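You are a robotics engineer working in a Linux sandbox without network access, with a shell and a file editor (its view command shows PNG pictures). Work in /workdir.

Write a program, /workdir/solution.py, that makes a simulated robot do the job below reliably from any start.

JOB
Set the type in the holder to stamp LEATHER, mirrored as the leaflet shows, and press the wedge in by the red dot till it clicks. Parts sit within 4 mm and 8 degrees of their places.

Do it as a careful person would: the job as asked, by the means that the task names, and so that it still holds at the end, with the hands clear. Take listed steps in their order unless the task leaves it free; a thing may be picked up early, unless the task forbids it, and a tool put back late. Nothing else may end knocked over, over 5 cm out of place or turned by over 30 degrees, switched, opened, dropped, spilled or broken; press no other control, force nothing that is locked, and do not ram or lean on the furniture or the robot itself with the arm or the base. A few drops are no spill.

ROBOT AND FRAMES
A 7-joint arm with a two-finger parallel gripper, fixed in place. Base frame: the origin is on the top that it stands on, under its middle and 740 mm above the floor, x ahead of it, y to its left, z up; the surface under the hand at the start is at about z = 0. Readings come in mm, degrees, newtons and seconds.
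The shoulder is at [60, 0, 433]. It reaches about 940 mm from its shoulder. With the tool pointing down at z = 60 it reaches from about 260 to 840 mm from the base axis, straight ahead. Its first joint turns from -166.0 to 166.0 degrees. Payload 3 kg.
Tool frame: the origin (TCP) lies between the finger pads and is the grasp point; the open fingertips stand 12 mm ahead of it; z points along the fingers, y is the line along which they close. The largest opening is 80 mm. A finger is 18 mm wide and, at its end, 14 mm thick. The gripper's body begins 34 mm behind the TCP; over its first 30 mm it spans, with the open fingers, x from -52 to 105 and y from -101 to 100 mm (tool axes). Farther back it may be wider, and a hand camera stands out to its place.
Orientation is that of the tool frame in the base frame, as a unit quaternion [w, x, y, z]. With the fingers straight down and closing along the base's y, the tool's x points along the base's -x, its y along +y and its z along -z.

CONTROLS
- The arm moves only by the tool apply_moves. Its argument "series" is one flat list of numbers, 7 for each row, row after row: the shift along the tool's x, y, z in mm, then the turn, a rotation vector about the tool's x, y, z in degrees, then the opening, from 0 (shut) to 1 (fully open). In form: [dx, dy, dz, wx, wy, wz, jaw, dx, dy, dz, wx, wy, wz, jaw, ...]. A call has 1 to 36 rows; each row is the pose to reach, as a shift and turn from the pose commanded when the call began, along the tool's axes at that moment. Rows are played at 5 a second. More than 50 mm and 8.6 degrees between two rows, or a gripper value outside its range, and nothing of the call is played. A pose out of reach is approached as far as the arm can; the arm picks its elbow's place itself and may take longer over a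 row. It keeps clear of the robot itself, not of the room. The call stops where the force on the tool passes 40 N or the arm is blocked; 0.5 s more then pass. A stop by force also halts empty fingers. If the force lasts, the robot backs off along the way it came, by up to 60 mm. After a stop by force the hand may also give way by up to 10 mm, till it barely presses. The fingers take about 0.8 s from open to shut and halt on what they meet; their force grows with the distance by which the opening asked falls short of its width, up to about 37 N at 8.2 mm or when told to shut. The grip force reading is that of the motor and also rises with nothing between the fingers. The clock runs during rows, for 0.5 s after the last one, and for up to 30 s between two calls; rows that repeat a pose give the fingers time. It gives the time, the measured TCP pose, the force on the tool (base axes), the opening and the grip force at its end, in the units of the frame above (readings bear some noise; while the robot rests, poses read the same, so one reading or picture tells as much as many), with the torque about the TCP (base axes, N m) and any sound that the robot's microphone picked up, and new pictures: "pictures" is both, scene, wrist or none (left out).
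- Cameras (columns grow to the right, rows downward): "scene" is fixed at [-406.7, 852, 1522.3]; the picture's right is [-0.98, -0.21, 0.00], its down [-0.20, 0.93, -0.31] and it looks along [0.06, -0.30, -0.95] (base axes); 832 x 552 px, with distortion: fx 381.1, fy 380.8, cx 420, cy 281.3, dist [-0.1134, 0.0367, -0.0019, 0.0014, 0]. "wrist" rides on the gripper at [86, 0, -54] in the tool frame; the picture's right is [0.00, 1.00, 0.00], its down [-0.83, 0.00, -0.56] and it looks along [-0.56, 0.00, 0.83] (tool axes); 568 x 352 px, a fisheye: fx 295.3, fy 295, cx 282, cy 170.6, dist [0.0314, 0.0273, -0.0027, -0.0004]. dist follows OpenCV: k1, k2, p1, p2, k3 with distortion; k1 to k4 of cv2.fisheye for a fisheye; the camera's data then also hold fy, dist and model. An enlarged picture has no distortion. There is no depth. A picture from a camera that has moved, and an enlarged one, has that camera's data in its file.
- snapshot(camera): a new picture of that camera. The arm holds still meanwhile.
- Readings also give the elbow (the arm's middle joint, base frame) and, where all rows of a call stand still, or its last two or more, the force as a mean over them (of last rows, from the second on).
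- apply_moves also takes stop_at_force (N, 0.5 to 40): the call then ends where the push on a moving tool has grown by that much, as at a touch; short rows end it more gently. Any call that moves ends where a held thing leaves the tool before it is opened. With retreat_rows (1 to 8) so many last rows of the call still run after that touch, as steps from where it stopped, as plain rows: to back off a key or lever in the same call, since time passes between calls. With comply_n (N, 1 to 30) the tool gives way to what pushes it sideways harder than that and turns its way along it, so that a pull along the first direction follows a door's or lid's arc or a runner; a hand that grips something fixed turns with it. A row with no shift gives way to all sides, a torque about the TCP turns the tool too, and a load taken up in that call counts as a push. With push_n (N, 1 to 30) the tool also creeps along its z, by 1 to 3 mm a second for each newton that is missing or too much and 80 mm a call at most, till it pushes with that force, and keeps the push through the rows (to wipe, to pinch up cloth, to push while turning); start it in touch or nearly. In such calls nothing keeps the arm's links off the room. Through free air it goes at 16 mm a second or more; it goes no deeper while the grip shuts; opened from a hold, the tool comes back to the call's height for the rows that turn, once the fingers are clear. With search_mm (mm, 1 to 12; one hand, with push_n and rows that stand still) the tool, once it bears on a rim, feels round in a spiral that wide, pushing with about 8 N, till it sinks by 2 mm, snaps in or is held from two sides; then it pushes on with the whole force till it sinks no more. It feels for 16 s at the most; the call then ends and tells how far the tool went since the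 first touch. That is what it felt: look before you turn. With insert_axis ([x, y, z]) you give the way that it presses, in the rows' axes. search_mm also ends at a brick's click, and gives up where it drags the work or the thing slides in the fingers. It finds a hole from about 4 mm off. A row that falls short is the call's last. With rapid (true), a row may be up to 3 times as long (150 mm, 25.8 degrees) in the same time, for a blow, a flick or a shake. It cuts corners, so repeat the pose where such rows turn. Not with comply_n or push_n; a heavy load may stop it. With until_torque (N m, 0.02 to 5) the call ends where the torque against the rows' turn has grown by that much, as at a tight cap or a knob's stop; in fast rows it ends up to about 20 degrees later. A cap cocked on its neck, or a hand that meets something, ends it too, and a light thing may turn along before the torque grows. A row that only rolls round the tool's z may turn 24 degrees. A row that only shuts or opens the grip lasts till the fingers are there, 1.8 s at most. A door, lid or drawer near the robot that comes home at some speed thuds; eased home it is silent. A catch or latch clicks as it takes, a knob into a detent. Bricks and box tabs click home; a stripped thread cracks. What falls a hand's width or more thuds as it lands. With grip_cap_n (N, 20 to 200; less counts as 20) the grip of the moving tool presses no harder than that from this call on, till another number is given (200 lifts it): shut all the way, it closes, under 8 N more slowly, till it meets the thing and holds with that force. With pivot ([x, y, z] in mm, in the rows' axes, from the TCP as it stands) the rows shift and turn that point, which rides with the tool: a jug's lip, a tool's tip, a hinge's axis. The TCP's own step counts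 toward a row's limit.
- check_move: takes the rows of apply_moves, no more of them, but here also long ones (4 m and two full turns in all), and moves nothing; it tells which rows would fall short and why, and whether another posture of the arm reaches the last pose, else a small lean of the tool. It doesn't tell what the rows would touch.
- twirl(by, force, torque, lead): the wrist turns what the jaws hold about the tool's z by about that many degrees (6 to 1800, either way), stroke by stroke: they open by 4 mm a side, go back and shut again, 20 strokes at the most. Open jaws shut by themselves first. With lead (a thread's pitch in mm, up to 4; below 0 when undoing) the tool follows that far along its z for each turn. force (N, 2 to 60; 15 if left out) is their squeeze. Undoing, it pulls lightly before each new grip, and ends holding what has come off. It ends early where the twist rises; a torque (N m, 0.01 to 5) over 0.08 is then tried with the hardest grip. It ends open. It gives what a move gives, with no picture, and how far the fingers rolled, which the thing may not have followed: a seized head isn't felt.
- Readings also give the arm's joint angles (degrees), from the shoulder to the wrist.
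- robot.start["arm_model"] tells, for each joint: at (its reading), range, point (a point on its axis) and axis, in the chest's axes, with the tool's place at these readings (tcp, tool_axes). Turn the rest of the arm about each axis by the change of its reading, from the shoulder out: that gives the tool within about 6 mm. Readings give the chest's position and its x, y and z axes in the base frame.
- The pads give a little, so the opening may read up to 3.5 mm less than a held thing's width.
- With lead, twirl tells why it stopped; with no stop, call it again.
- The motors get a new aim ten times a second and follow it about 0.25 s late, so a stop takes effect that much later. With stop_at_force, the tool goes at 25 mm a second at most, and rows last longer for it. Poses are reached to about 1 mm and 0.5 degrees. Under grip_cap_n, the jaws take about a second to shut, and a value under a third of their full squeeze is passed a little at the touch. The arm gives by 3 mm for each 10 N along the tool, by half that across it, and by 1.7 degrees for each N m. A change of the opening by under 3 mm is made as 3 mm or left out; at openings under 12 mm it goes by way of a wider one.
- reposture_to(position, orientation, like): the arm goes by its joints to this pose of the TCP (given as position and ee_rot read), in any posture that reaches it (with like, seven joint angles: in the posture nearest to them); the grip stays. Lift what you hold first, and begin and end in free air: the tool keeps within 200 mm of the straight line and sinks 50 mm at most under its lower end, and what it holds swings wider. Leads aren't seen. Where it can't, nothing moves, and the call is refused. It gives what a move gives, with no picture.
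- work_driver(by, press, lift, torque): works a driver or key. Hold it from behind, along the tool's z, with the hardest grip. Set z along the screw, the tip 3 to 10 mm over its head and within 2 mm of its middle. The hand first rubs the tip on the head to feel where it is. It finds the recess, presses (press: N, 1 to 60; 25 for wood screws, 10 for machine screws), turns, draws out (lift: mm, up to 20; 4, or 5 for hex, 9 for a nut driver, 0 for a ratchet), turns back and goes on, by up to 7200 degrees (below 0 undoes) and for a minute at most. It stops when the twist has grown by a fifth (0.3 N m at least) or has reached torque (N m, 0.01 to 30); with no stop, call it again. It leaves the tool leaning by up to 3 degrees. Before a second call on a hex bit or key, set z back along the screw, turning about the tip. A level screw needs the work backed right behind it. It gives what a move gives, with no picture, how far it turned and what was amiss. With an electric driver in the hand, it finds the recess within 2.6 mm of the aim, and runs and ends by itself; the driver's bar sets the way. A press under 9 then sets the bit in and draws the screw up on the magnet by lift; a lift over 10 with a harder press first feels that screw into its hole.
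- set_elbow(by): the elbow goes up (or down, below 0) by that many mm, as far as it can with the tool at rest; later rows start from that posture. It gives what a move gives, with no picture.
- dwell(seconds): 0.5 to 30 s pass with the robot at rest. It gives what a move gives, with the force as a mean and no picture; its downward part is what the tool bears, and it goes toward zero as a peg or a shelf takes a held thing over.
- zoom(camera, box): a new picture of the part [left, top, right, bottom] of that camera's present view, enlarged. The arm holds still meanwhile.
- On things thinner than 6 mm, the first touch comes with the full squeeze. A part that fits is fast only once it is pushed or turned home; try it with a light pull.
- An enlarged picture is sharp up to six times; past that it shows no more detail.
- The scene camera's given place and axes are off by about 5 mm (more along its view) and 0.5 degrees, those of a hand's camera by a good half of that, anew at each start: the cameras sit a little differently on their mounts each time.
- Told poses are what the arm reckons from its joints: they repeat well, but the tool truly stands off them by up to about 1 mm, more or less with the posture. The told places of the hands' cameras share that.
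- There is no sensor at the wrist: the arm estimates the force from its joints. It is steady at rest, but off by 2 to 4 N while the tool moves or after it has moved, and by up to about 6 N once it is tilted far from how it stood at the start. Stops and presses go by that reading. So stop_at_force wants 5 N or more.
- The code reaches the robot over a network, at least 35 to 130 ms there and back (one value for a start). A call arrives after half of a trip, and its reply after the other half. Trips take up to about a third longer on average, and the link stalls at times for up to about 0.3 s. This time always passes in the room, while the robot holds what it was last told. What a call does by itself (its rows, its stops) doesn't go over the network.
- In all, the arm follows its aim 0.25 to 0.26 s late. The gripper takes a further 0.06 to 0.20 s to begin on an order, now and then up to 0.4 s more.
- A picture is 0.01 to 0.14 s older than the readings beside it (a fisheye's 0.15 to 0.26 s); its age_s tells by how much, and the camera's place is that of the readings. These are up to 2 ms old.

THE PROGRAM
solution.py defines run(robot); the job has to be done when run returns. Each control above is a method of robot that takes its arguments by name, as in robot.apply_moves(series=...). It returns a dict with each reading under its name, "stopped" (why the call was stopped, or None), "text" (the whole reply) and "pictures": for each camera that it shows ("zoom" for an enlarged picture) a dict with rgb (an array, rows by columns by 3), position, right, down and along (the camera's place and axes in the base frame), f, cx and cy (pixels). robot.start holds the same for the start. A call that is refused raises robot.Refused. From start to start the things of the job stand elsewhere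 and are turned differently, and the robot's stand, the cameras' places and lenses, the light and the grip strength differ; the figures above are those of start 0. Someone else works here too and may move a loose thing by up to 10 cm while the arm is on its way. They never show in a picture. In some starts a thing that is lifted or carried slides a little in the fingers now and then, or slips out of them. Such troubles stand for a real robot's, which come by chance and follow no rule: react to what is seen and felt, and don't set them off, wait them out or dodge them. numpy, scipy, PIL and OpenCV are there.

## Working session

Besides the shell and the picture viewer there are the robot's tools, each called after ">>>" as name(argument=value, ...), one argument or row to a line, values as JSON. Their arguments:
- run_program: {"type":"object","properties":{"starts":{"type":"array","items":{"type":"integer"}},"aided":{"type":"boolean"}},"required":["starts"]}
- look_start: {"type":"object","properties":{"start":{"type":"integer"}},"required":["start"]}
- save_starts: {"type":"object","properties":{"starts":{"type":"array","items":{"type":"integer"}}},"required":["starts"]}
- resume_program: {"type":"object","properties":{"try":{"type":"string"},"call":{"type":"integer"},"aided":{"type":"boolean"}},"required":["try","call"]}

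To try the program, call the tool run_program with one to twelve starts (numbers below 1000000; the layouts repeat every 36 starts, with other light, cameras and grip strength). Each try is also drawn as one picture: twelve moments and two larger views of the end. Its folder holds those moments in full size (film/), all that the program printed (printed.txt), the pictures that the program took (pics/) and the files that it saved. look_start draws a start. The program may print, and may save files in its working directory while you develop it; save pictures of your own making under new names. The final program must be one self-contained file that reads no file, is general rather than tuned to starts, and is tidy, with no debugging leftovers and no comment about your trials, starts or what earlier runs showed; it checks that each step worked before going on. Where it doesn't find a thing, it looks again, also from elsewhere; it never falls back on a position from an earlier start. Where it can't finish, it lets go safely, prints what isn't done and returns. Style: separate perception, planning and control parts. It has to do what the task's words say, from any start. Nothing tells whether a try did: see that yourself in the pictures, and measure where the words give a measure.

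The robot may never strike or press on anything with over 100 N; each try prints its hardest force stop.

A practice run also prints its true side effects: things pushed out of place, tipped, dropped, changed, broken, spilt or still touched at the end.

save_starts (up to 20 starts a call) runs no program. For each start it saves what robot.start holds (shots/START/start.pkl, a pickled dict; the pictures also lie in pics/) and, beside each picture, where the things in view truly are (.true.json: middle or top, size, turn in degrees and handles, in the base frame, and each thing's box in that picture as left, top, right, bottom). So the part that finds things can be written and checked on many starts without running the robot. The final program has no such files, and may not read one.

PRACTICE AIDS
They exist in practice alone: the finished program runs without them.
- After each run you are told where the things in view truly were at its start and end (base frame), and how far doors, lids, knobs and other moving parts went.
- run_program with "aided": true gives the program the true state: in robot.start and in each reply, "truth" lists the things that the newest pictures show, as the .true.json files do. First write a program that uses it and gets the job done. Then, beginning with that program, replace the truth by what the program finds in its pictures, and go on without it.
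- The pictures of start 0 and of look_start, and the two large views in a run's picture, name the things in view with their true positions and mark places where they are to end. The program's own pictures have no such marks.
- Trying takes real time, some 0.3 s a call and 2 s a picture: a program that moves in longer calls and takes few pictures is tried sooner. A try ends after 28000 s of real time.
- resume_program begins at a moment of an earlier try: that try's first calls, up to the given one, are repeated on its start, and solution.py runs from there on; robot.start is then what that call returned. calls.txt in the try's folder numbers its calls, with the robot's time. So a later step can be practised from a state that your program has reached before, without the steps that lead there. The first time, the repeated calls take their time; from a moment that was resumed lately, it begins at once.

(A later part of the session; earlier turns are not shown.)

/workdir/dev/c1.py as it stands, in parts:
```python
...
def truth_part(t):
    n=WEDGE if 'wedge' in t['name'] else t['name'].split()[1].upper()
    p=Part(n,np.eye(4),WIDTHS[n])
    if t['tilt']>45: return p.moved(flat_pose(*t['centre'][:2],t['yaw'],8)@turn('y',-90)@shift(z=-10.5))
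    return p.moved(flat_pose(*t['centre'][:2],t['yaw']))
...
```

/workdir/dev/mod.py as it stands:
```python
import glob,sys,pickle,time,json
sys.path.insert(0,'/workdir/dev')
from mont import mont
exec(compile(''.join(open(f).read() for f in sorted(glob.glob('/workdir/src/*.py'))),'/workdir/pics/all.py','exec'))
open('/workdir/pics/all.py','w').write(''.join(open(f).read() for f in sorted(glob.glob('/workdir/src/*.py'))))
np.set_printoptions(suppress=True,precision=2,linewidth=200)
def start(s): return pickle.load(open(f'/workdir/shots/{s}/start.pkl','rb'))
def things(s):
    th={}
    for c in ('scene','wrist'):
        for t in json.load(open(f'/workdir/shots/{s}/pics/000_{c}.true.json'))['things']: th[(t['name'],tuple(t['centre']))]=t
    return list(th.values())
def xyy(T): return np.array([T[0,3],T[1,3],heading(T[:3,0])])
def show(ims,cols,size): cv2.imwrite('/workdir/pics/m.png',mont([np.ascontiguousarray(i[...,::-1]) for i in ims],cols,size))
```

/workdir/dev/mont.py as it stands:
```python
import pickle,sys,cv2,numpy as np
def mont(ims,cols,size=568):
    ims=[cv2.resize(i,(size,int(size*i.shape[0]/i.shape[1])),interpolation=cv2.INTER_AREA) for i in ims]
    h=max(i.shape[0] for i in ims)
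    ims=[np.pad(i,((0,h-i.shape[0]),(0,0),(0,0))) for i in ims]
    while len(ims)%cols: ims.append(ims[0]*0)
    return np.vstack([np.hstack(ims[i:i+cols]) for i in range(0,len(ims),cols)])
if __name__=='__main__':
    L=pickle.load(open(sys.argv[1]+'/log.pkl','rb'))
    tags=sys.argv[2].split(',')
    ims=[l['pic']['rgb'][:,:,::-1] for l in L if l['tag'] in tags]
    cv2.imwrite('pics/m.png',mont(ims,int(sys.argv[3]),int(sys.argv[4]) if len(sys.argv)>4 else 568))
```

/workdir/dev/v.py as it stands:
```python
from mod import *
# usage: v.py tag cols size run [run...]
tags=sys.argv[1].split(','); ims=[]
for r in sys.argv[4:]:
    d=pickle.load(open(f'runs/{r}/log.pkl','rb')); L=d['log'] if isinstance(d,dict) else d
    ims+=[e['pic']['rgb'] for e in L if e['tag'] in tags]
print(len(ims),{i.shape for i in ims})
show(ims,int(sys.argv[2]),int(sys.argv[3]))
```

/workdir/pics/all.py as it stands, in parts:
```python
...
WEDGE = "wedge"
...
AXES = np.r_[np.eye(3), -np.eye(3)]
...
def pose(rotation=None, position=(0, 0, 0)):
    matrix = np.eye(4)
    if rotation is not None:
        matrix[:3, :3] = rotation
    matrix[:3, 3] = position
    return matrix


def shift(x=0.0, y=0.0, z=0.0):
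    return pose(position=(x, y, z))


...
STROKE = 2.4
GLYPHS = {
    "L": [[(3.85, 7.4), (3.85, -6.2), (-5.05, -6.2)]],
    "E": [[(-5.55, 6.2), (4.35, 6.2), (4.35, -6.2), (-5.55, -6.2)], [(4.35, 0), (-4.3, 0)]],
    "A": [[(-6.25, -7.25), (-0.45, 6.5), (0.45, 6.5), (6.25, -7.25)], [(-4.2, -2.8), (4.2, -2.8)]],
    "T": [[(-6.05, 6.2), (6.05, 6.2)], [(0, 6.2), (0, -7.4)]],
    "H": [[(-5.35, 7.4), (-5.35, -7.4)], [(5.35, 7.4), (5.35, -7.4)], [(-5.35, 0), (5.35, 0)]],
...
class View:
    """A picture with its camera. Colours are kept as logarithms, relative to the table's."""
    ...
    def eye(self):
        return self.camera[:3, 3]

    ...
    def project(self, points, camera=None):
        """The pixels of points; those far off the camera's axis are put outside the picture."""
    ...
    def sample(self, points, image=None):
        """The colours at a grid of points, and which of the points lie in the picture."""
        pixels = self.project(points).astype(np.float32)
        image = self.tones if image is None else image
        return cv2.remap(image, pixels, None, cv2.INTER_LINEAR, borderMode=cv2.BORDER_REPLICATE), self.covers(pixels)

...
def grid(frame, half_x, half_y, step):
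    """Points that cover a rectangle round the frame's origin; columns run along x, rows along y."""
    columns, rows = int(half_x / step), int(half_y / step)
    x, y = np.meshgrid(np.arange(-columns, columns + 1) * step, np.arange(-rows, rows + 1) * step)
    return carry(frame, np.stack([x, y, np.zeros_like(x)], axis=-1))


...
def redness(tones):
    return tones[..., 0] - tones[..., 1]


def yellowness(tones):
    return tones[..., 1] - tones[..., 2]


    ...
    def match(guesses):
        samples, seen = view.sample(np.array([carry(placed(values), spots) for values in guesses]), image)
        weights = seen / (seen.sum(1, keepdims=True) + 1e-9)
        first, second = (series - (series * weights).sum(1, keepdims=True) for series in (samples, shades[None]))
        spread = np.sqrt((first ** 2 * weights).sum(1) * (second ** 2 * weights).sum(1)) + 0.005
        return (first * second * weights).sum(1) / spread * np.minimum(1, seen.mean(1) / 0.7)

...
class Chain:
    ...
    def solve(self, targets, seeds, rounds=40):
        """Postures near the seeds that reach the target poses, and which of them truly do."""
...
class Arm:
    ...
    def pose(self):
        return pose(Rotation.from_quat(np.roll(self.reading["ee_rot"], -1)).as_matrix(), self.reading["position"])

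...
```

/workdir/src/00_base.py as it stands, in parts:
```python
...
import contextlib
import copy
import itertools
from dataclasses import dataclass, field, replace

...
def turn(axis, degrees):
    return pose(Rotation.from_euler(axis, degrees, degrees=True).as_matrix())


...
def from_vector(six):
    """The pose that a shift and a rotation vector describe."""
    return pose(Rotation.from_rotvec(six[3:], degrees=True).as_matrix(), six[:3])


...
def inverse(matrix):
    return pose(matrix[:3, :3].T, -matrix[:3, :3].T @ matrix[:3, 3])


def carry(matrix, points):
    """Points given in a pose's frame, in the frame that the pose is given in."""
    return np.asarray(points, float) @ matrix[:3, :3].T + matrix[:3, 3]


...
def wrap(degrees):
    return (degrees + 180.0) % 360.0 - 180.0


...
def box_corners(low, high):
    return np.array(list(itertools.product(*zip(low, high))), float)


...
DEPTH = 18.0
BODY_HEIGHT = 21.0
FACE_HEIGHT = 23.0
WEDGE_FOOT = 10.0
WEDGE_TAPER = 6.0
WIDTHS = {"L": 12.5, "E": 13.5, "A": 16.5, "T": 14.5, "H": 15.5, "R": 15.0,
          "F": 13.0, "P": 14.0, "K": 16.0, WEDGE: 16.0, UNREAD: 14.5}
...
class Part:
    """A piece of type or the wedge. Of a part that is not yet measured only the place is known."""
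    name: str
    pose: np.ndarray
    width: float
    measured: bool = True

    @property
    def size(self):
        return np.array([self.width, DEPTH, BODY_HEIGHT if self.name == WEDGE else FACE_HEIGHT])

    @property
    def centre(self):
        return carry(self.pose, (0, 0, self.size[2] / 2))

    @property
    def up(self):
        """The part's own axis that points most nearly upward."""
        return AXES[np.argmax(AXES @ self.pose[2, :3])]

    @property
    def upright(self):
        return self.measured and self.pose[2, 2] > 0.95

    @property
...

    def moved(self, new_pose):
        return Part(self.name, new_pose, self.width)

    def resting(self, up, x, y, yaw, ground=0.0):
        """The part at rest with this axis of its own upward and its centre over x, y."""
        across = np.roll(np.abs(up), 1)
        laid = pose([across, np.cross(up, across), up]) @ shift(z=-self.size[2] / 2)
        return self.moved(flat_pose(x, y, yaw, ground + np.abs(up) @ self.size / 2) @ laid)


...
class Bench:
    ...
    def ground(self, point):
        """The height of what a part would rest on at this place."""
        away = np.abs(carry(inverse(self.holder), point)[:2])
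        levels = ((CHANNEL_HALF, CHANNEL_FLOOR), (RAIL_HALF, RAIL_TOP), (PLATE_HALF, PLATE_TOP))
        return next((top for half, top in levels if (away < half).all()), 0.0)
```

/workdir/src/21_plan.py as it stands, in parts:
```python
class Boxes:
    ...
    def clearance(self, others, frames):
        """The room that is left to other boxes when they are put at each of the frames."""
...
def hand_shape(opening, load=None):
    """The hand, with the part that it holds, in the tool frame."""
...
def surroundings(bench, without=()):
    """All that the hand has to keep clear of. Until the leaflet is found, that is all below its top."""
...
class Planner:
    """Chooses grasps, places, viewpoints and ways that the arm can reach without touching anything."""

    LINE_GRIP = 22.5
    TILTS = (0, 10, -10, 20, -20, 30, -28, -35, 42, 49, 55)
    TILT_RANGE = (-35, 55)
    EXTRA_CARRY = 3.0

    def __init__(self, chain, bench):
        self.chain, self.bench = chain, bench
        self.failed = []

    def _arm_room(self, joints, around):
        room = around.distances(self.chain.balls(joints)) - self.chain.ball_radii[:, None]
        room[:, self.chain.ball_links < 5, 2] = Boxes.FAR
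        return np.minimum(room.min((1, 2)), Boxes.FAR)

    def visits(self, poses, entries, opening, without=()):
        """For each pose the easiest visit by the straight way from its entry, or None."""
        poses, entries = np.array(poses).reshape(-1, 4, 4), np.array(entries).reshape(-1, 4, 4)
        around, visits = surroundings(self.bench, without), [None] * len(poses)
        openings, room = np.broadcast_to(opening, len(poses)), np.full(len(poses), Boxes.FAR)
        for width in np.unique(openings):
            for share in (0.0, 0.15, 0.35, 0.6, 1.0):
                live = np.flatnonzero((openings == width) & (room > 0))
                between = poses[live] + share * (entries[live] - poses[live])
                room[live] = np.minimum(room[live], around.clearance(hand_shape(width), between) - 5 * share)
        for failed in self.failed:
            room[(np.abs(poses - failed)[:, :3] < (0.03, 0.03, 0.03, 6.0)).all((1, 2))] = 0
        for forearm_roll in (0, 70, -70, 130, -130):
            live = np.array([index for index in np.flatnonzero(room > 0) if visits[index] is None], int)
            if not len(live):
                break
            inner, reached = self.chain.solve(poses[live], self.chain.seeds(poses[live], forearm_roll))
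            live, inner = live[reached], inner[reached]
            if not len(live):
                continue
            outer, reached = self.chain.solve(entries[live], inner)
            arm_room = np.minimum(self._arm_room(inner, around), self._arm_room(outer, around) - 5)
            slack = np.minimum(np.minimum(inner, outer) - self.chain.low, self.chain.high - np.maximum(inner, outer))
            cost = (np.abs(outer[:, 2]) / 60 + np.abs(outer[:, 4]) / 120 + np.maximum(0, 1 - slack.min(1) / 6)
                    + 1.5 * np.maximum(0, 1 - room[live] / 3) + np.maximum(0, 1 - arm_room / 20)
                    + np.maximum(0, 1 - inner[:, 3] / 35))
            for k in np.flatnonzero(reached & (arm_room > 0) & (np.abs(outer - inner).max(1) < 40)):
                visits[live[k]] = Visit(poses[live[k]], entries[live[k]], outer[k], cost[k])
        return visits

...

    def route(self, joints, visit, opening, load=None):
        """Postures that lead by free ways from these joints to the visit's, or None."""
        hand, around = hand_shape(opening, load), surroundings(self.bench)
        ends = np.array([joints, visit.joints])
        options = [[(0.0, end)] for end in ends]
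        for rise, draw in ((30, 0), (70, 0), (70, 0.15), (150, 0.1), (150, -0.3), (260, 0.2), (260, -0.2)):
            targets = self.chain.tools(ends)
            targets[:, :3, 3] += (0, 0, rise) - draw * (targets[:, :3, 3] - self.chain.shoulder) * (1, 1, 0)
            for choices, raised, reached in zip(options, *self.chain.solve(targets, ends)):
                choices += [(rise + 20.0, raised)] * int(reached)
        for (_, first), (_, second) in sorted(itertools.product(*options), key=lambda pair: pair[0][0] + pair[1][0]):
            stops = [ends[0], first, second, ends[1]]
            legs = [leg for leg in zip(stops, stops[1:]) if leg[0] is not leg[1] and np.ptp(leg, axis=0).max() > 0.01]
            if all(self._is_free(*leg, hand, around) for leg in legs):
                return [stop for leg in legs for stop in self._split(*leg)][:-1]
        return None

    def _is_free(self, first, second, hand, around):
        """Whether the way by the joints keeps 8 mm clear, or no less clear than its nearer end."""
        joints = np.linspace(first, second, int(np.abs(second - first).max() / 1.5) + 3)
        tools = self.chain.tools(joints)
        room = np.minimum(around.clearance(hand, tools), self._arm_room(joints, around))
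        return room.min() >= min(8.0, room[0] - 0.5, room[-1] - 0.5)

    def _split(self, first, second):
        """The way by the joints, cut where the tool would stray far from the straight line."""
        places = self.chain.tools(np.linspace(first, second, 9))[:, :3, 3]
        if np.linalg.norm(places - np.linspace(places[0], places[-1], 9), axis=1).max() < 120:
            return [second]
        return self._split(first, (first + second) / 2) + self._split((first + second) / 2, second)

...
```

View /workdir/pics/m.png

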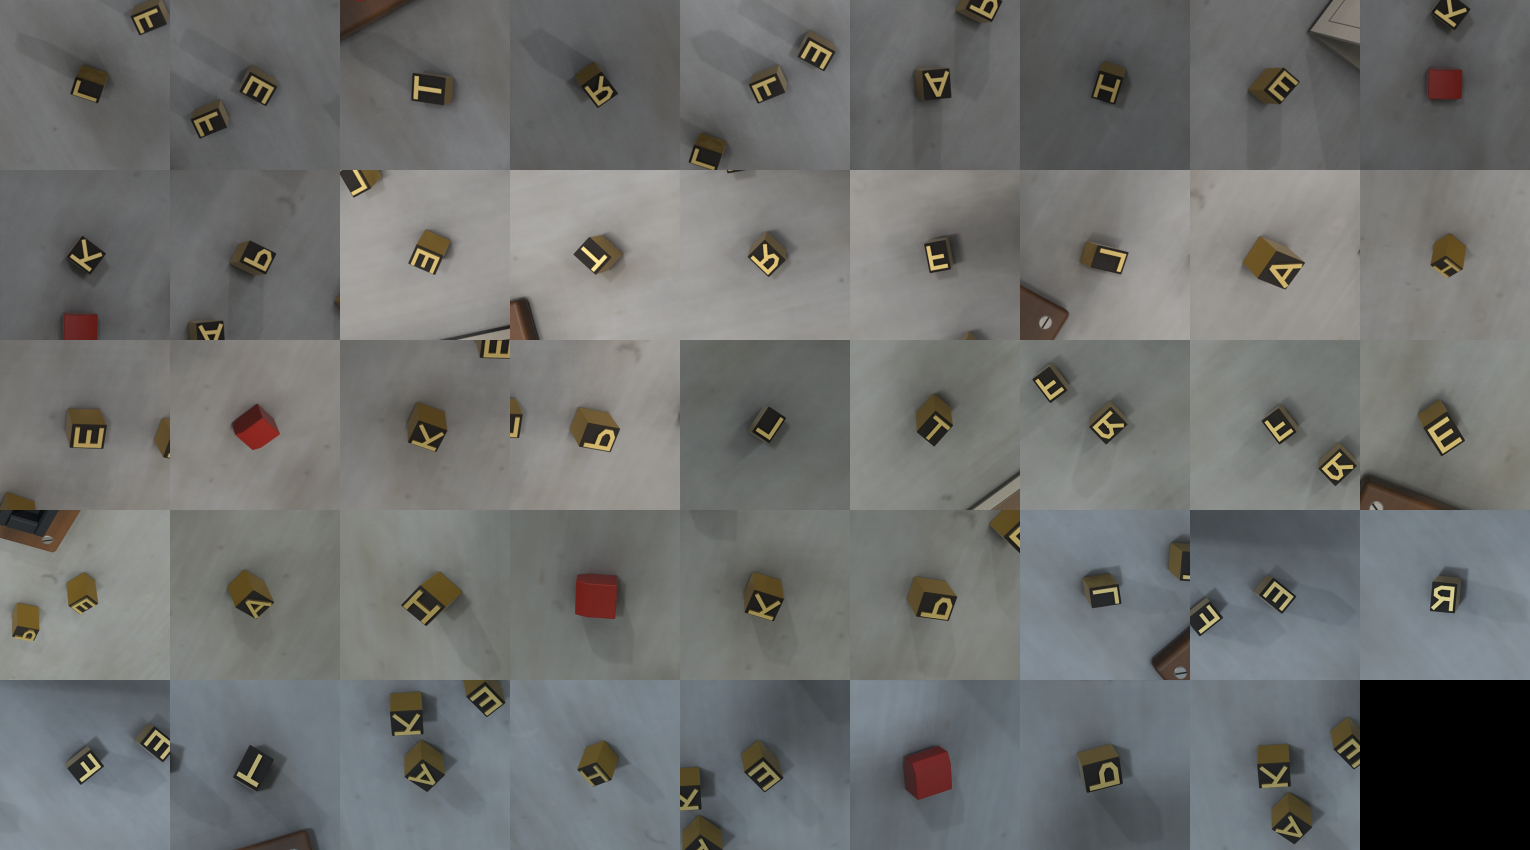

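```bash
cd /workdir && python3 dev/v.py wedge,near 8 190 016_start1 016_start7 016_start13 && cp pics/m.png pics/m1.png && python3 dev/v.py survey 3 500 016_start0 016_start1 016_start7 016_start13
```

```text
26 {(568, 568, 3)}
12 {(352, 568, 3)}
```

View /workdir/pics/m1.png

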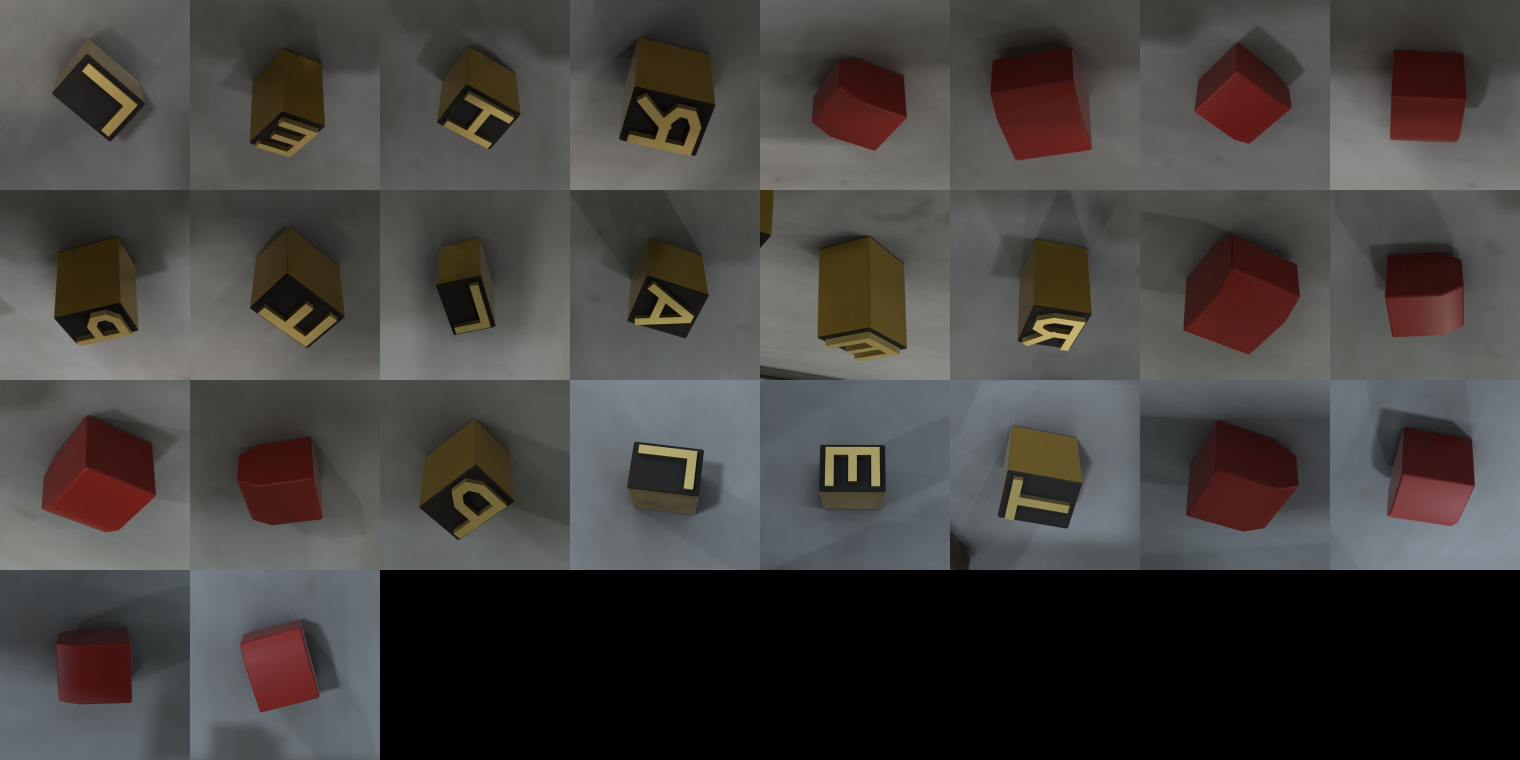

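View /workdir/pics/m.png

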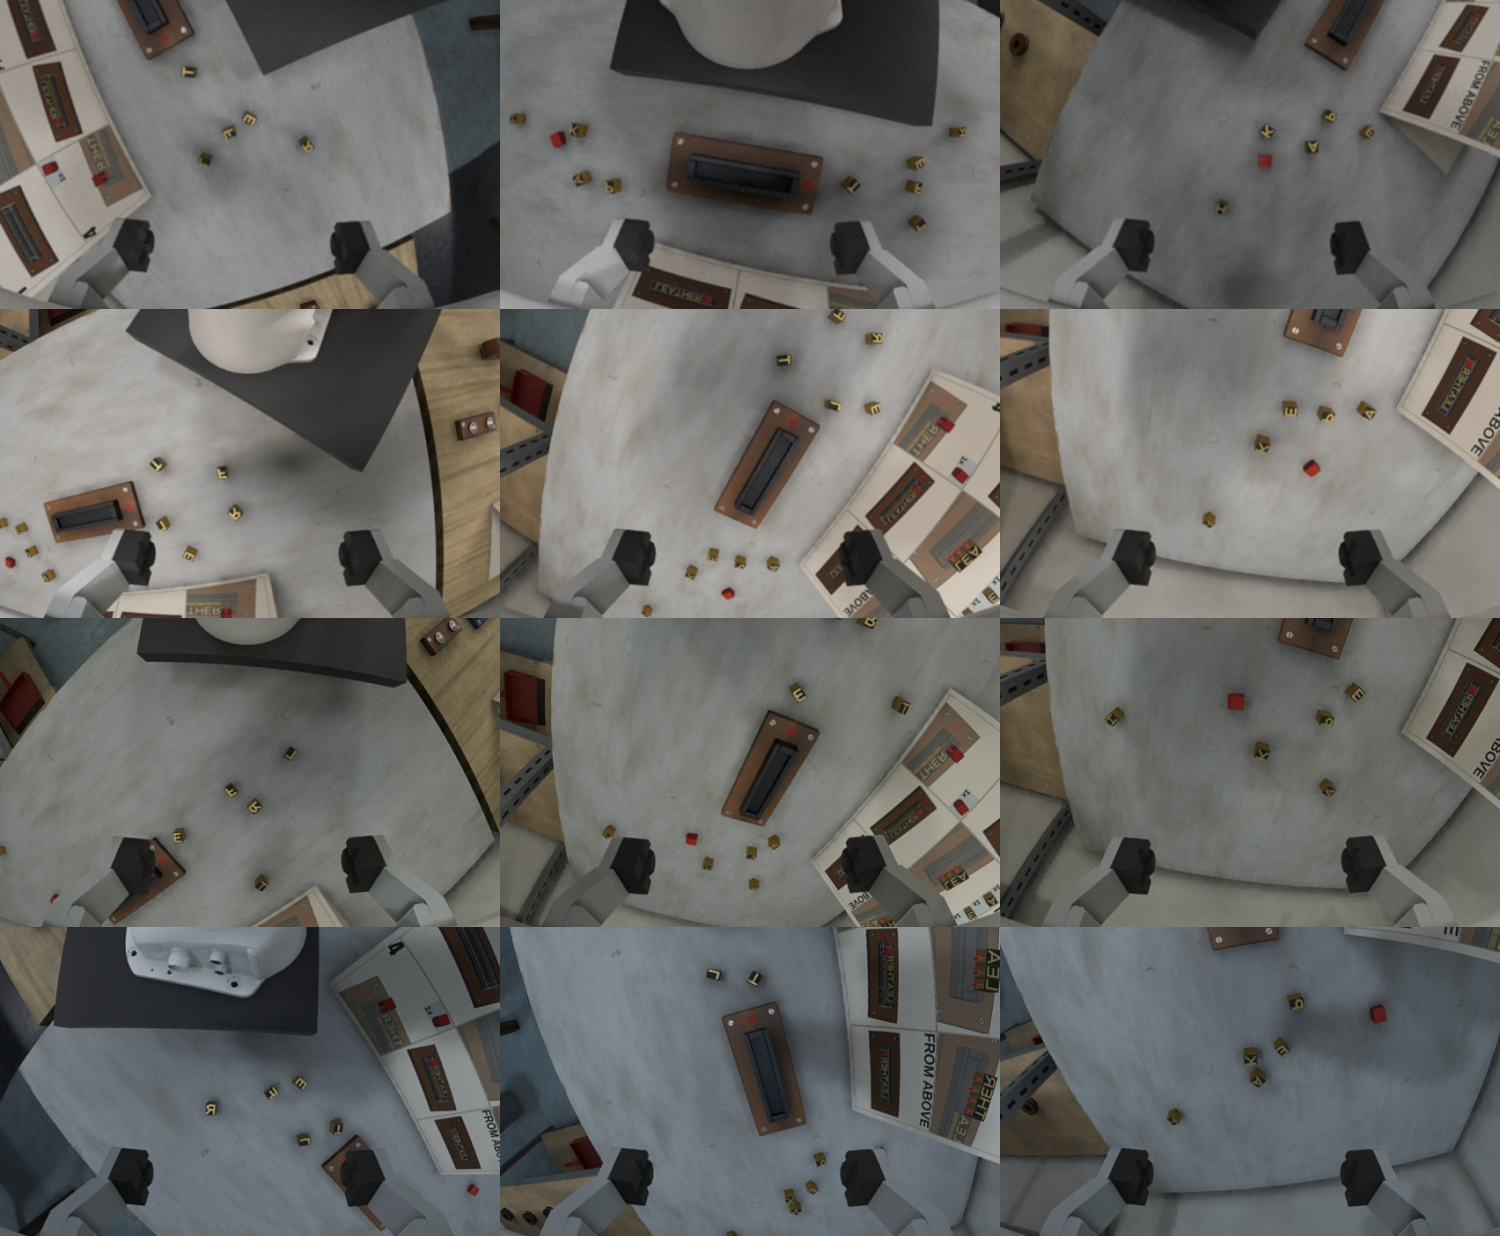

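```bash
cd /workdir && python3 - <<'E'
import re
p='src/21_plan.py'; s=open(p).read()
a=s.index('    def route(self'); b=s.index('    def _split(self')
s=s[:a]+'''    def route(self, joints, visit, opening, load=None):
        """Postures that lead by free ways from these joints to the visit's, or None."""
        hand, around = hand_shape(opening, load), surroundings(self.bench)
        ends = np.array([joints, visit.joints])
        options = [[(0.0, end)] for end in ends]
        for rise, draw in ((30, 0), (70, 0), (70, 0.15), (150, 0.1), (150, -0.3), (260, 0.2), (260, -0.2), (330, 0)):
            targets = self.chain.tools(ends)
            targets[:, :3, 3] += (0, 0, rise) - draw * (targets[:, :3, 3] - self.chain.shoulder) * (1, 1, 0)
            for choices, raised, reached in zip(options, *self.chain.solve(targets, ends)):
                choices += [(rise + 20.0, raised)] * int(reached)
        for (_, first), (_, second) in sorted(itertools.product(*options), key=lambda pair: pair[0][0] + pair[1][0]):
            stops = [ends[0], first, second, ends[1]]
            legs = [leg for leg in zip(stops, stops[1:]) if np.ptp(leg, axis=0).max() > 0.01]
            if not legs or self._is_free(legs, hand, around):
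                return [stop for leg in legs for stop in self._split(*leg)][:-1]
        return None

    def _is_free(self, legs, hand, around):
        """Whether a way by the joints keeps well clear; near its two ends it may be as tight as they are."""
        joints = np.concatenate([np.linspace(*leg, int(np.ptp(leg, axis=0).max() / 1.5) + 3) for leg in legs])
        tools = self.chain.tools(joints)
        gone = np.r_[0, np.linalg.norm(np.diff(tools[:, :3, 3], axis=0), axis=1).cumsum()]
        return all((room >= np.minimum(self.WAY_ROOM, np.minimum(room[0] + gone / 10, room[-1] + (gone[-1] - gone) / 10) - 1)).all()
                   for room in (around.clearance(hand, tools), self._arm_room(joints, around)))

'''+s[b:]
s=s.replace("    EXTRA_CARRY = 3.0\n","    EXTRA_CARRY = 3.0\n    WAY_ROOM = 12.0\n")
s=s.replace("""                    + np.maximum(0, 1 - inner[:, 3] / 35))""","""                    + np.maximum(0, 1 - inner[:, 3] / 35) + np.maximum(0, -inner[:, 1] - 30) / 10)""")
open(p,'w').write(s)
E
cat > dev/t4.py <<'E'
from mod import *
exec(open('dev/c1.py').read())
def glyph_mask(name,x,y):
    m=np.zeros(x.shape,bool)
    for line in GLYPHS[name]:
        for k,(a,b) in enumerate(zip(line,line[1:])):
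            a,b=np.array(a),np.array(b); L=np.linalg.norm(b-a); u=(b-a)/L
            t=(x-a[0])*u[0]+(y-a[1])*u[1]; n=-(x-a[0])*u[1]+(y-a[1])*u[0]
            m|=(t>-(STROKE/2 if k else 0))&(t<L)&(abs(n)<STROKE/2)
    return m
ims={}
for r in ('016_start0','016_start1','016_start7','016_start13'):
    d=pickle.load(open(f'runs/{r}/log.pkl','rb'))
    for e in d['log']:
        if e['tag'] not in('near','far'): continue
        v=View(e['pic'],d['mount'],d['white'])
        ts=[t for t in e['truth'] if 'letter' in t['name']]
        if not ts: continue
        t=min(ts,key=lambda t:np.linalg.norm(v.project(np.array(t['centre']))-284))
        if np.linalg.norm(v.project(np.array(t['centre']))-284)>60: continue
        p=truth_part(t); g=grid(p.pose@shift(z=23),12,12,0.1)
        steep=(v.eye-p.centre)[2]/np.linalg.norm(v.eye-p.centre)
        im,_=v.sample(g,v.rgb); im=np.clip(im*(230/np.percentile(im,99)),0,255).astype(np.uint8)
        l=grid(np.eye(4),12,12,0.1); m=glyph_mask(p.name,l[...,0],l[...,1])
        r_=cv2.matchTemplate(im.astype(np.float32).mean(-1),m[25:-25,25:-25].astype(np.float32),cv2.TM_CCOEFF_NORMED)
        k=np.unravel_index(r_.argmax(),r_.shape); im=np.roll(im,(25-k[0],25-k[1]),(0,1))
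        edge=m^ndimage.binary_erosion(m); b=(abs(l[...,0])<p.width/2)&(abs(l[...,1])<9); edge|=b^ndimage.binary_erosion(b)
        im[edge]=(255,0,0)
        ims.setdefault(p.name,[]).append((steep,im[::-1]))
out=[]
for k in range(2):
  for n in ims: out.append(sorted(ims[n],key=lambda a:-a[0])[k][1])
show(out,6,241)
E
python3 dev/t4.py
```

```text
(no output)
```

View /workdir/pics/m.png

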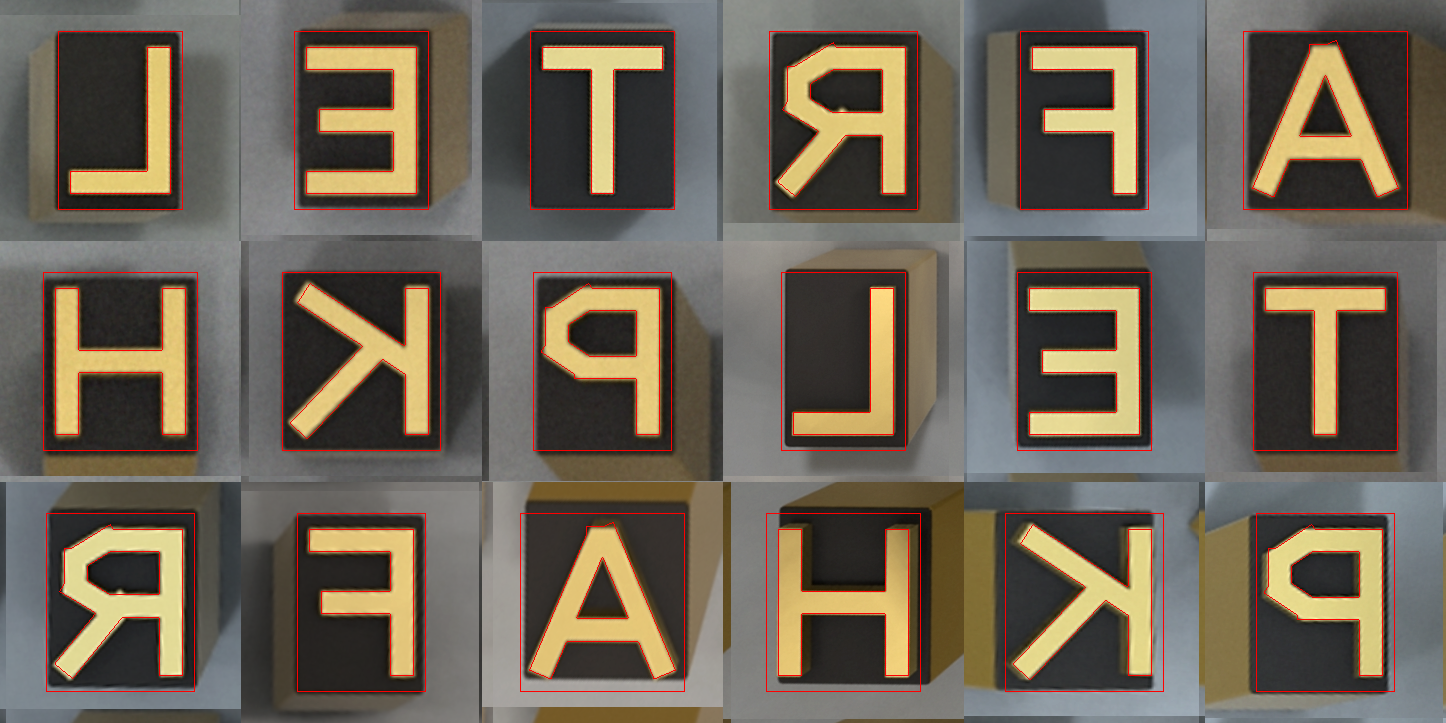

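```bash
cd /workdir && cat > dev/t5.py <<'E'
from mod import *
exec(open('dev/c1.py').read())
rows={}
def add(k,v,pts):
    t,seen=v.sample(pts,cv2.GaussianBlur(v.tones,(0,0),2)); t=t[seen]
    if len(t): m=np.median(t,0); rows.setdefault(k,[]).append((redness(m),yellowness(m),m.mean()-ref))
for r in ('016_start0','016_start1','016_start7','016_start13'):
    d=pickle.load(open(f'runs/{r}/log.pkl','rb'))
    for e in d['log']:
        v=View(e['pic'],d['mount'],d['white']); ref=np.median(v.tones.mean(-1))
        if e['tag']=='cal':
            ref=0
            for y in(-30,30): add('plate',v,grid(d['holder']@shift(0,y,14),50,4,2))
            add('rail',v,grid(d['holder']@shift(0,13,33),50,1,1)); add('chan',v,grid(d['holder']@shift(0,0,24),40,2,1))
        if e['tag'] not in('near','far','wedge'): continue
        ts=[t for t in e['truth'] if 'leaf' not in t['name']]
        t=min(ts,key=lambda t:np.linalg.norm(v.project(np.array(t['centre']))-284))
        if np.linalg.norm(v.project(np.array(t['centre']))-284)>60: continue
        p=truth_part(t); ray=v.eye-p.centre; ray/=np.linalg.norm(ray)
        for n in AXES:
            c=p.pose[:3,:3]@n@ray
            if c<0.25: continue
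            a=np.roll(abs(n),1); F=p.pose@shift(z=10.5)@pose(np.c_[a,np.cross(n,a),n],n*(p.width/2,9,10.5))
            if p.name==WEDGE: add('wedge',v,grid(F,3,3,.5))
            elif n[2]==0: add('side%d'%(c>0.45),v,grid(F,3,3,.5))
        if p.name=='L': add('shoulder',v,grid(p.pose@shift(-2,2,21),1.5,2,.5)); add('glyph',v,grid(p.pose@shift(3.85,0,23),.3,4,.1))
        for a in range(0,360,45):
            q=p.centre*(1,1,0)+15*np.array([np.cos(np.radians(a)),np.sin(np.radians(a)),0])
            if (q-p.centre)[:2]@ray[:2]>4: add('table',v,grid(shift(*q),1,1,.5))
for k,a in rows.items():
    a=np.array(a); print(k,len(a)); 
    for n,c in zip('RYB',a.T): print('   ',n,np.percentile(c,[0,5,25,50,75,95,100]))
E
python3 dev/t5.py
```

```text
plate 44
    R [-0.05 -0.03  0.14  0.23  0.28  0.31  0.34]
    Y [-0.07 -0.05  0.08  0.16  0.23  0.28  0.32]
    B [-2.2  -1.18 -0.95 -0.81 -0.66 -0.35 -0.26]
rail 22
    R [-0.05 -0.05 -0.04 -0.04 -0.03 -0.03 -0.03]
    Y [-0.1  -0.09 -0.08 -0.07 -0.06 -0.06 -0.05]
    B [-1.46 -1.43 -1.12 -0.94 -0.85 -0.33 -0.28]
chan 22
    R [-0.06 -0.06 -0.05 -0.04 -0.04 -0.03 -0.03]
    Y [-0.1  -0.1  -0.08 -0.08 -0.07 -0.06 -0.05]
    B [-1.58 -1.47 -1.19 -0.99 -0.88 -0.34 -0.26]
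side0 31
    R [0.14 0.14 0.16 0.18 0.19 0.21 0.21]
    Y [0.3  0.36 0.45 0.48 0.54 0.61 0.62]
    B [-0.75 -0.72 -0.63 -0.55 -0.48 -0.33 -0.27]
shoulder 7
    R [0.04 0.04 0.04 0.05 0.05 0.05 0.05]
    Y [0.01 0.01 0.02 0.03 0.03 0.05 0.05]
    B [-1.45 -1.37 -1.15 -1.06 -1.01 -0.93 -0.9 ]
glyph 7
    R [0.05 0.05 0.08 0.12 0.12 0.13 0.13]
    Y [0.07 0.08 0.22 0.41 0.44 0.46 0.46]
    B [-1.33 -1.25 -0.61  0.11  0.21  0.23  0.24]
table 135
    R [-0.03 -0.02 -0.    0.    0.01  0.04  0.06]
    Y [-0.02 -0.02 -0.    0.01  0.02  0.04  0.11]
    B [-0.6  -0.4  -0.23 -0.12 -0.07 -0.01  0.08]
wedge 37
    R [0.5  0.55 0.72 0.92 0.97 1.14 1.21]
    Y [0.02 0.02 0.05 0.08 0.1  0.14 0.16]
    B [-1.28 -1.17 -0.92 -0.74 -0.58 -0.29 -0.21]
side1 22
    R [0.18 0.19 0.21 0.22 0.22 0.23 0.23]
    Y [0.63 0.63 0.67 0.72 0.77 0.9  0.97]
    B [-0.88 -0.8  -0.7  -0.67 -0.63 -0.45 -0.37]
```

```bash
cd /workdir && python3 - <<'E'
p='src/00_base.py'; s=open(p).read()
s=s.replace("import copy\n","import copy\nimport functools\n")
s=s.replace('''    def moved(self, new_pose):''','''    @property
    def outline(self):
        """The corners of the part's true shape, in its own frame."""
        low, high = self.bounds
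        if self.name != WEDGE or not self.measured:
            return box_corners(low, high)
        foot = box_corners((-WEDGE_FOOT / 2, low[1], 0), (WEDGE_FOOT / 2, high[1], 0))[::2]
        return np.r_[foot, box_corners(low + (0, 0, WEDGE_TAPER), high)]

    def moved(self, new_pose):''')
open(p,'w').write(s)
E
cat > src/11_parts.py <<'E'
def brassiness(tones):
    """From -1 to 1: how surely a colour is that of brass."""
    return np.clip((yellowness(tones) - redness(tones) - 0.13) / 0.07, -1, 1)


def wedginess(tones):
    """From -1 to 1: how surely a colour is that of the wedge."""
    return np.clip((redness(tones) - yellowness(tones) - 0.3) / 0.15, -1, 1)


def softened(view, place, blur):
    """The picture's colours, blurred by that many mm as seen at the place."""
    scale = view.focal[0] / np.linalg.norm(view.eye - place)
    return cv2.GaussianBlur(view.tones, (0, 0), max(0.6, blur * scale))


@functools.lru_cache(maxsize=None)
def face_images(name, step):
    """The raised letter and the shoulder under it, as images with this many mm to the pixel."""
    x, y, _ = grid(np.eye(4), WIDTHS[name] / 2, DEPTH / 2, step).transpose(2, 0, 1)
    letter = np.zeros(x.shape, np.float32)
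    for line in GLYPHS[name]:
        for number, (start, end) in enumerate(zip(line, line[1:])):
            way = complex(*end) - complex(*start)
            local = (x + 1j * y - complex(*start)) * abs(way) / way
            depth = np.min([local.real + (STROKE / 2 if number else 0), abs(way) - local.real,
                            STROKE / 2 - np.abs(local.imag)], axis=0)
            letter = np.maximum(letter, np.clip(depth / step + 0.5, 0, 1)).astype(np.float32)
    return letter, np.ones_like(letter)


def face_pattern(name, step, slant):
    """How bright a letter's face looks from a slant; the walls of its strokes lie between light and dark."""
    letter, shoulder = face_images(name, step)

    def sunk(image, share):
        offset = slant * share * (FACE_HEIGHT - BODY_HEIGHT) / step
        return cv2.warpAffine(image, np.c_[np.eye(2), offset], image.shape[::-1])

    return np.maximum(letter, 0.35 * np.max([sunk(letter, 0.5), sunk(letter, 1), 1 - sunk(shoulder, 1)], axis=0))


def match_faces(view, light, face, reach, step, names, spins):
    """For each letter, its best match near the face's frame: (score, name, frame), the best first."""
    best = {name: (-1.0, name, face) for name in names}
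    for spin in spins:
        frame = face @ turn("z", spin)
        image, _ = view.sample(grid(frame, reach + DEPTH / 2, reach + DEPTH / 2, step), light)
        eye = carry(inverse(frame), view.eye)
        for name in names:
            scores = cv2.matchTemplate(image, face_pattern(name, step, eye[:2] / eye[2]), cv2.TM_CCOEFF_NORMED)
            peak = np.unravel_index(scores.argmax(), scores.shape)
            if scores[peak] > best[name][0]:
                best[name] = scores[peak], name, frame @ shift(*((peak - (np.array(scores.shape) - 1) / 2) * step)[::-1])
    return sorted(best.values(), key=lambda match: -match[0])


def read_face(view, face, reach, spins=range(0, 360, 10)):
    """The type whose face shows near this frame, and how well it matches; (None, 0) if that is not clear."""
    eye = carry(inverse(face), view.eye)
    if eye[2] < 0.38 * np.linalg.norm(eye):
        return None, 0.0
    light = softened(view, face[:3, 3], 0.2)[..., :2].mean(-1)
    rough = match_faces(view, light, face, reach, 0.5, GLYPHS, spins)[:3]
    fine = [match_faces(view, light, frame, 1.0, 0.2, [name], range(-7, 8))[0] for _, name, frame in rough]
    (score, name, frame), (second, _, _), _ = sorted(fine, key=lambda match: -match[0])
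    if score < 0.75 or score - second < 0.04:
        return None, 0.0
    return Part(name, frame @ shift(z=-FACE_HEIGHT), WIDTHS[name]), score


def skin(part, count):
    """Points spread over the triangles of a part's surface, and each one's share of the outward area."""
    hull = ConvexHull(part.outline)
    first, second, third = hull.points[hull.simplices].transpose(1, 0, 2)[:, :, None]
    shares = (np.mgrid[:count, :count].reshape(2, -1, 1) + 1 / 3) / count
    shares = np.where(shares.sum(0) > 1, 1 - shares, shares)
    areas = np.linalg.norm(np.cross(second - first, third - first), axis=-1) / 2 / count ** 2
    return first + shares[0] * (second - first) + shares[1] * (third - first), hull.equations[:, :3] * areas


class BlockFit:
    """Lays a part's shape over pictures so that it covers as much of its colour, and as little else, as it can."""

    FLAT_MOVES, ALL_MOVES = (0, 1, 5), range(6)

    def __init__(self, views, place, red):
        self.views, self.evidence = views, {}
        for view, (count, blur) in itertools.product(views, ((4, 1.5), (9, 0.5))):
            tones = softened(view, place, 0.25)
            sides = wedginess(tones) if red else brassiness(tones)
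            dark = np.clip((np.percentile(tones[::8, ::8, 1], 70) - tones[..., 1] - 0.7) / 0.15, -1, 1)
            scale = view.focal[0] / np.linalg.norm(view.eye - place)
            self.evidence[view, count] = [cv2.GaussianBlur(image, (0, 0), blur * scale)
                                          for image in (sides, sides if red else np.maximum(sides, dark))]

    def cover(self, part, poses, count=9):
        """For each pose: the evidence under the shape, and the shape's area, both in mm2 per picture."""
        points, areas = skin(part, count)
        ends = np.repeat(np.abs(areas[:, 2]) > 0.9 * np.linalg.norm(areas, axis=1), count ** 2)
        points = points.reshape(-1, 3) @ poses[:, :3, :3].transpose(0, 2, 1) + poses[:, None, :3, 3]
        total = np.zeros((2, len(poses)))
        for view in self.views:
            sight = view.eye - points.mean(1)
            sight = np.einsum("na,nab->nb", sight / np.linalg.norm(sight, axis=1, keepdims=True), poses[:, :3, :3])
            weights = np.repeat(np.maximum(sight @ areas.T, 0), count ** 2, axis=1)
            for image, chosen in zip(self.evidence[view, count], (~ends, ends)):
                samples, seen = view.sample(points[:, chosen], image)
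                total += (samples * seen * weights[:, chosen]).sum(1), weights[:, chosen].sum(1)
        return total / len(self.views)

    def climb(self, part, moves=FLAT_MOVES):
        """The best fit near the part's present pose, and its score."""
        units = np.diag([1, 1, 1, 4, 4, 4])[list(moves)]
        units = np.r_[units, -units]
        steps = np.array([np.zeros(6), *units, *(a + b for a, b in itertools.combinations(units, 2) if any(a + b))])
        for size in (1.5, 0.6, 0.25):
            changes = np.array([from_vector(step * size) for step in steps])
            for _ in range(8):
                poses = shift(*part.centre) @ changes @ shift(*-part.centre) @ part.pose
                scores = self.cover(part, poses)[0]
                part = part.moved(poses[scores.argmax()])
                if scores.argmax() == 0:
                    break
        return scores.max(), part

    def search(self, shape, up, places, reach):
        """Good fits of the shape at rest with this axis upward, near one of the places on the ground."""
        offsets = grid(np.eye(4), reach, reach, 3.0).reshape(-1, 3)
        fits = []
        for quarter in range(4 if shape.name == WEDGE and not up[2] else 2):
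            poses = np.array([shape.resting(up, *place[:2], quarter * 90 + yaw, place[2]).pose
                              for place in places for yaw in range(0, 90, 15)])
            poses = np.repeat(poses[None], len(offsets), axis=0)
            poses[:, :, :3, 3] += offsets[:, None]
            poses = poses.reshape(-1, 4, 4)
            fits.append(self.climb(shape.moved(poses[self.cover(shape, poses, 4)[0].argmax()])))
        return fits

    def quality(self, part):
        evidence, area = self.cover(part, part.pose[None])
        return evidence[0] / area[0]
E
cat > dev/t6.py <<'E'
from mod import *
exec(open('dev/c1.py').read())
import types
for r in ('016_start0','016_start1','016_start7','016_start13'):
    d=pickle.load(open(f'runs/{r}/log.pkl','rb'))
    for e in d['log']:
        if e['tag'] not in('near','far'): continue
        v=View(e['pic'],d['mount'],d['white'])
        ts=[t for t in e['truth'] if 'leaf' not in t['name']]
        t=min(ts,key=lambda t:np.linalg.norm(v.project(np.array(t['centre']))-284))
        p=truth_part(t); t0=time.time()
        face=shift(*p.centre[:2]+(3,-2),23)
        light = softened(v, face[:3, 3], 0.2)[..., :2].mean(-1)
        rough = match_faces(v, light, face, 10, 0.5, GLYPHS, range(0,360,10))[:3]
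        fine = sorted([match_faces(v, light, frame, 1.0, 0.2, [name], range(-7, 8))[0] for _, name, frame in rough],key=lambda m:-m[0])
        ray=v.eye-p.centre; 
        err=xyy(fine[0][2])-xyy(p.pose); err[2]=wrap(err[2])
        print(r[9:],e['tag'],p.name,'ang %.0f'%np.degrees(np.arccos(ray[2]/np.linalg.norm(ray))),[(n,round(float(s),2)) for s,n,_ in fine[:2]],err,'%.2fs'%(time.time()-t0),'' if fine[0][1]==p.name else '<<<')
E
python3 dev/t6.py
```

```text
0 far L ang 23 [('L', 0.9), ('F', 0.61)] [-0.78 -0.6   0.  ] 0.12s 
0 far E ang 12 [('E', 0.97), ('F', 0.78)] [-1.22 -0.06  0.  ] 0.11s 
0 far T ang 13 [('T', 0.97), ('L', 0.8)] [-1.31 -0.07 -0.  ] 0.11s 
0 far R ang 22 [('R', 0.92), ('P', 0.79)] [-1.42 -0.04  0.  ] 0.11s 
0 far F ang 16 [('F', 0.95), ('E', 0.74)] [-0.99 -0.3  -0.  ] 0.11s 
0 far A ang 14 [('A', 0.95), ('L', 0.55)] [-0.44  1.01  0.  ] 0.11s 
0 far H ang 18 [('H', 0.97), ('L', 0.63)] [-0.28  0.48  0.  ] 0.11s 
0 far E ang 26 [('E', 0.93), ('F', 0.75)] [-0.01  1.07  0.  ] 0.11s 
0 far wedge ang 8 [('L', 0.55), ('P', 0.5)] [ 0.79 -6.61 -3.  ] 0.11s <<<
0 far K ang 4 [('K', 0.96), ('T', 0.61)] [-0.37  0.84  0.  ] 0.11s 
0 far P ang 18 [('P', 0.95), ('F', 0.81)] [-0.18  0.78  0.  ] 0.11s 
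1 far E ang 28 [('E', 0.94), ('F', 0.76)] [0.86 0.37 0.  ] 0.11s 
1 far T ang 20 [('T', 0.96), ('L', 0.71)] [ 0.26 -0.3   0.  ] 0.11s 
1 far R ang 16 [('R', 0.95), ('P', 0.81)] [1.08 0.36 0.  ] 0.11s 
1 far F ang 9 [('F', 0.97), ('E', 0.77)] [0.79 0.31 0.  ] 0.11s 
1 far L ang 20 [('L', 0.94), ('T', 0.67)] [0.31 0.94 0.  ] 0.11s 
1 far A ang 34 [('A', 0.91), ('L', 0.51)] [ 1.78  0.24 -1.  ] 0.12s 
1 far H ang 48 [('H', 0.82), ('F', 0.7)] [  0.89  -1.56 179.  ] 0.11s 
1 far E ang 24 [('E', 0.94), ('F', 0.76)] [ 1.44  0.29 -0.  ] 0.12s 
1 far wedge ang 38 [('L', 0.73), ('F', 0.56)] [ 0.21  8.15 92.  ] 0.11s <<<
1 far K ang 31 [('K', 0.92), ('T', 0.65)] [1.07 0.3  0.  ] 0.11s 
1 far P ang 29 [('P', 0.9), ('F', 0.76)] [ 1.34  0.69 -0.  ] 0.11s 
1 near L ang 15 [('L', 0.96), ('T', 0.63)] [-0.93  1.19  0.  ] 0.11s 
1 near E ang 54 [('E', 0.78), ('F', 0.67)] [-0.94  1.36  0.  ] 0.11s 
1 near H ang 34 [('H', 0.89), ('L', 0.67)] [  -0.53    0.73 -180.  ] 0.12s 
1 near R ang 34 [('R', 0.85), ('P', 0.72)] [0.63 0.64 0.  ] 0.12s 
1 near P ang 54 [('P', 0.74), ('L', 0.67)] [ 0.42 -0.09 -1.  ] 0.12s 
1 near F ang 35 [('F', 0.87), ('P', 0.68)] [0.6  0.55 0.  ] 0.12s 
7 far L ang 9 [('L', 0.97), ('T', 0.68)] [-1.35  0.85  0.  ] 0.11s 
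7 far T ang 29 [('T', 0.91), ('L', 0.62)] [-1.47  0.45 -1.  ] 0.11s 
7 far R ang 13 [('R', 0.96), ('P', 0.82)] [-1.51  0.87 -0.  ] 0.11s 
7 far F ang 10 [('F', 0.97), ('E', 0.78)] [-1.08  0.85  0.  ] 0.11s 
7 far E ang 20 [('E', 0.96), ('F', 0.77)] [ 0.19 -0.46 -0.  ] 0.11s 
7 far E ang 51 [('E', 0.8), ('F', 0.64)] [-0.61 -1.72  0.  ] 0.11s 
7 far A ang 42 [('A', 0.91), ('L', 0.61)] [ 1.27 -0.73 -1.  ] 0.12s 
7 far H ang 35 [('H', 0.91), ('L', 0.62)] [   0.02    0.52 -180.  ] 0.12s 
7 far wedge ang 19 [('L', 0.62), ('F', 0.51)] [ 6.15  2.12 87.  ] 0.11s <<<
7 far K ang 30 [('K', 0.94), ('T', 0.63)] [ 0.43 -0.5   0.  ] 0.11s 
7 far P ang 28 [('P', 0.91), ('F', 0.77)] [ 0.98 -0.05 -0.  ] 0.11s 
7 near L ang 33 [('L', 0.89), ('F', 0.59)] [-1.03 -1.98  0.  ] 0.11s 
7 near A ang 34 [('A', 0.87), ('L', 0.55)] [-1.54 -1.75  0.  ] 0.12s 
7 near E ang 69 [('L', 0.59), ('F', 0.53)] [  4.64  -2.42 -93.  ] 0.12s <<<
7 near R ang 54 [('R', 0.83), ('P', 0.69)] [-3.01 -0.61 -0.  ] 0.11s 
7 near P ang 34 [('P', 0.85), ('F', 0.69)] [ 0.16 -1.96 -1.  ] 0.11s 
13 far L ang 22 [('L', 0.96), ('T', 0.73)] [ 0.43 -0.62  0.  ] 0.11s 
13 far E ang 12 [('E', 0.97), ('F', 0.77)] [ 0.48 -0.82  0.  ] 0.11s 
13 far R ang 13 [('R', 0.95), ('P', 0.82)] [-0.7  -1.49  0.  ] 0.12s 
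13 far F ang 9 [('F', 0.97), ('E', 0.79)] [ 0.11 -0.9   0.  ] 0.11s 
13 far T ang 3 [('T', 0.97), ('L', 0.73)] [-0.7 -0.3  0. ] 0.11s 
13 far A ang 34 [('A', 0.9), ('L', 0.57)] [ 0.47 -1.4   0.  ] 0.11s 
13 far H ang 46 [('H', 0.83), ('L', 0.67)] [-0.09 -1.95  0.  ] 0.11s 
13 far E ang 28 [('E', 0.92), ('F', 0.73)] [-0.12 -0.75  0.  ] 0.11s 
13 far wedge ang 33 [('L', 0.7), ('F', 0.53)] [ 12.53  -5.27 -91.  ] 0.11s <<<
13 far P ang 20 [('P', 0.96), ('R', 0.8)] [-0.17 -0.64 -0.  ] 0.11s 
13 far K ang 30 [('K', 0.93), ('L', 0.61)] [-0.11 -0.95  0.  ] 0.11s 
13 near L ang 16 [('L', 0.93), ('F', 0.6)] [-0.19 -0.02  0.  ] 0.11s 
13 near E ang 16 [('E', 0.96), ('F', 0.78)] [ 0.38 -0.45  0.  ] 0.11s 
13 near T ang 34 [('T', 0.91), ('F', 0.73)] [-0.2 -0.5  0. ] 0.12s 
```

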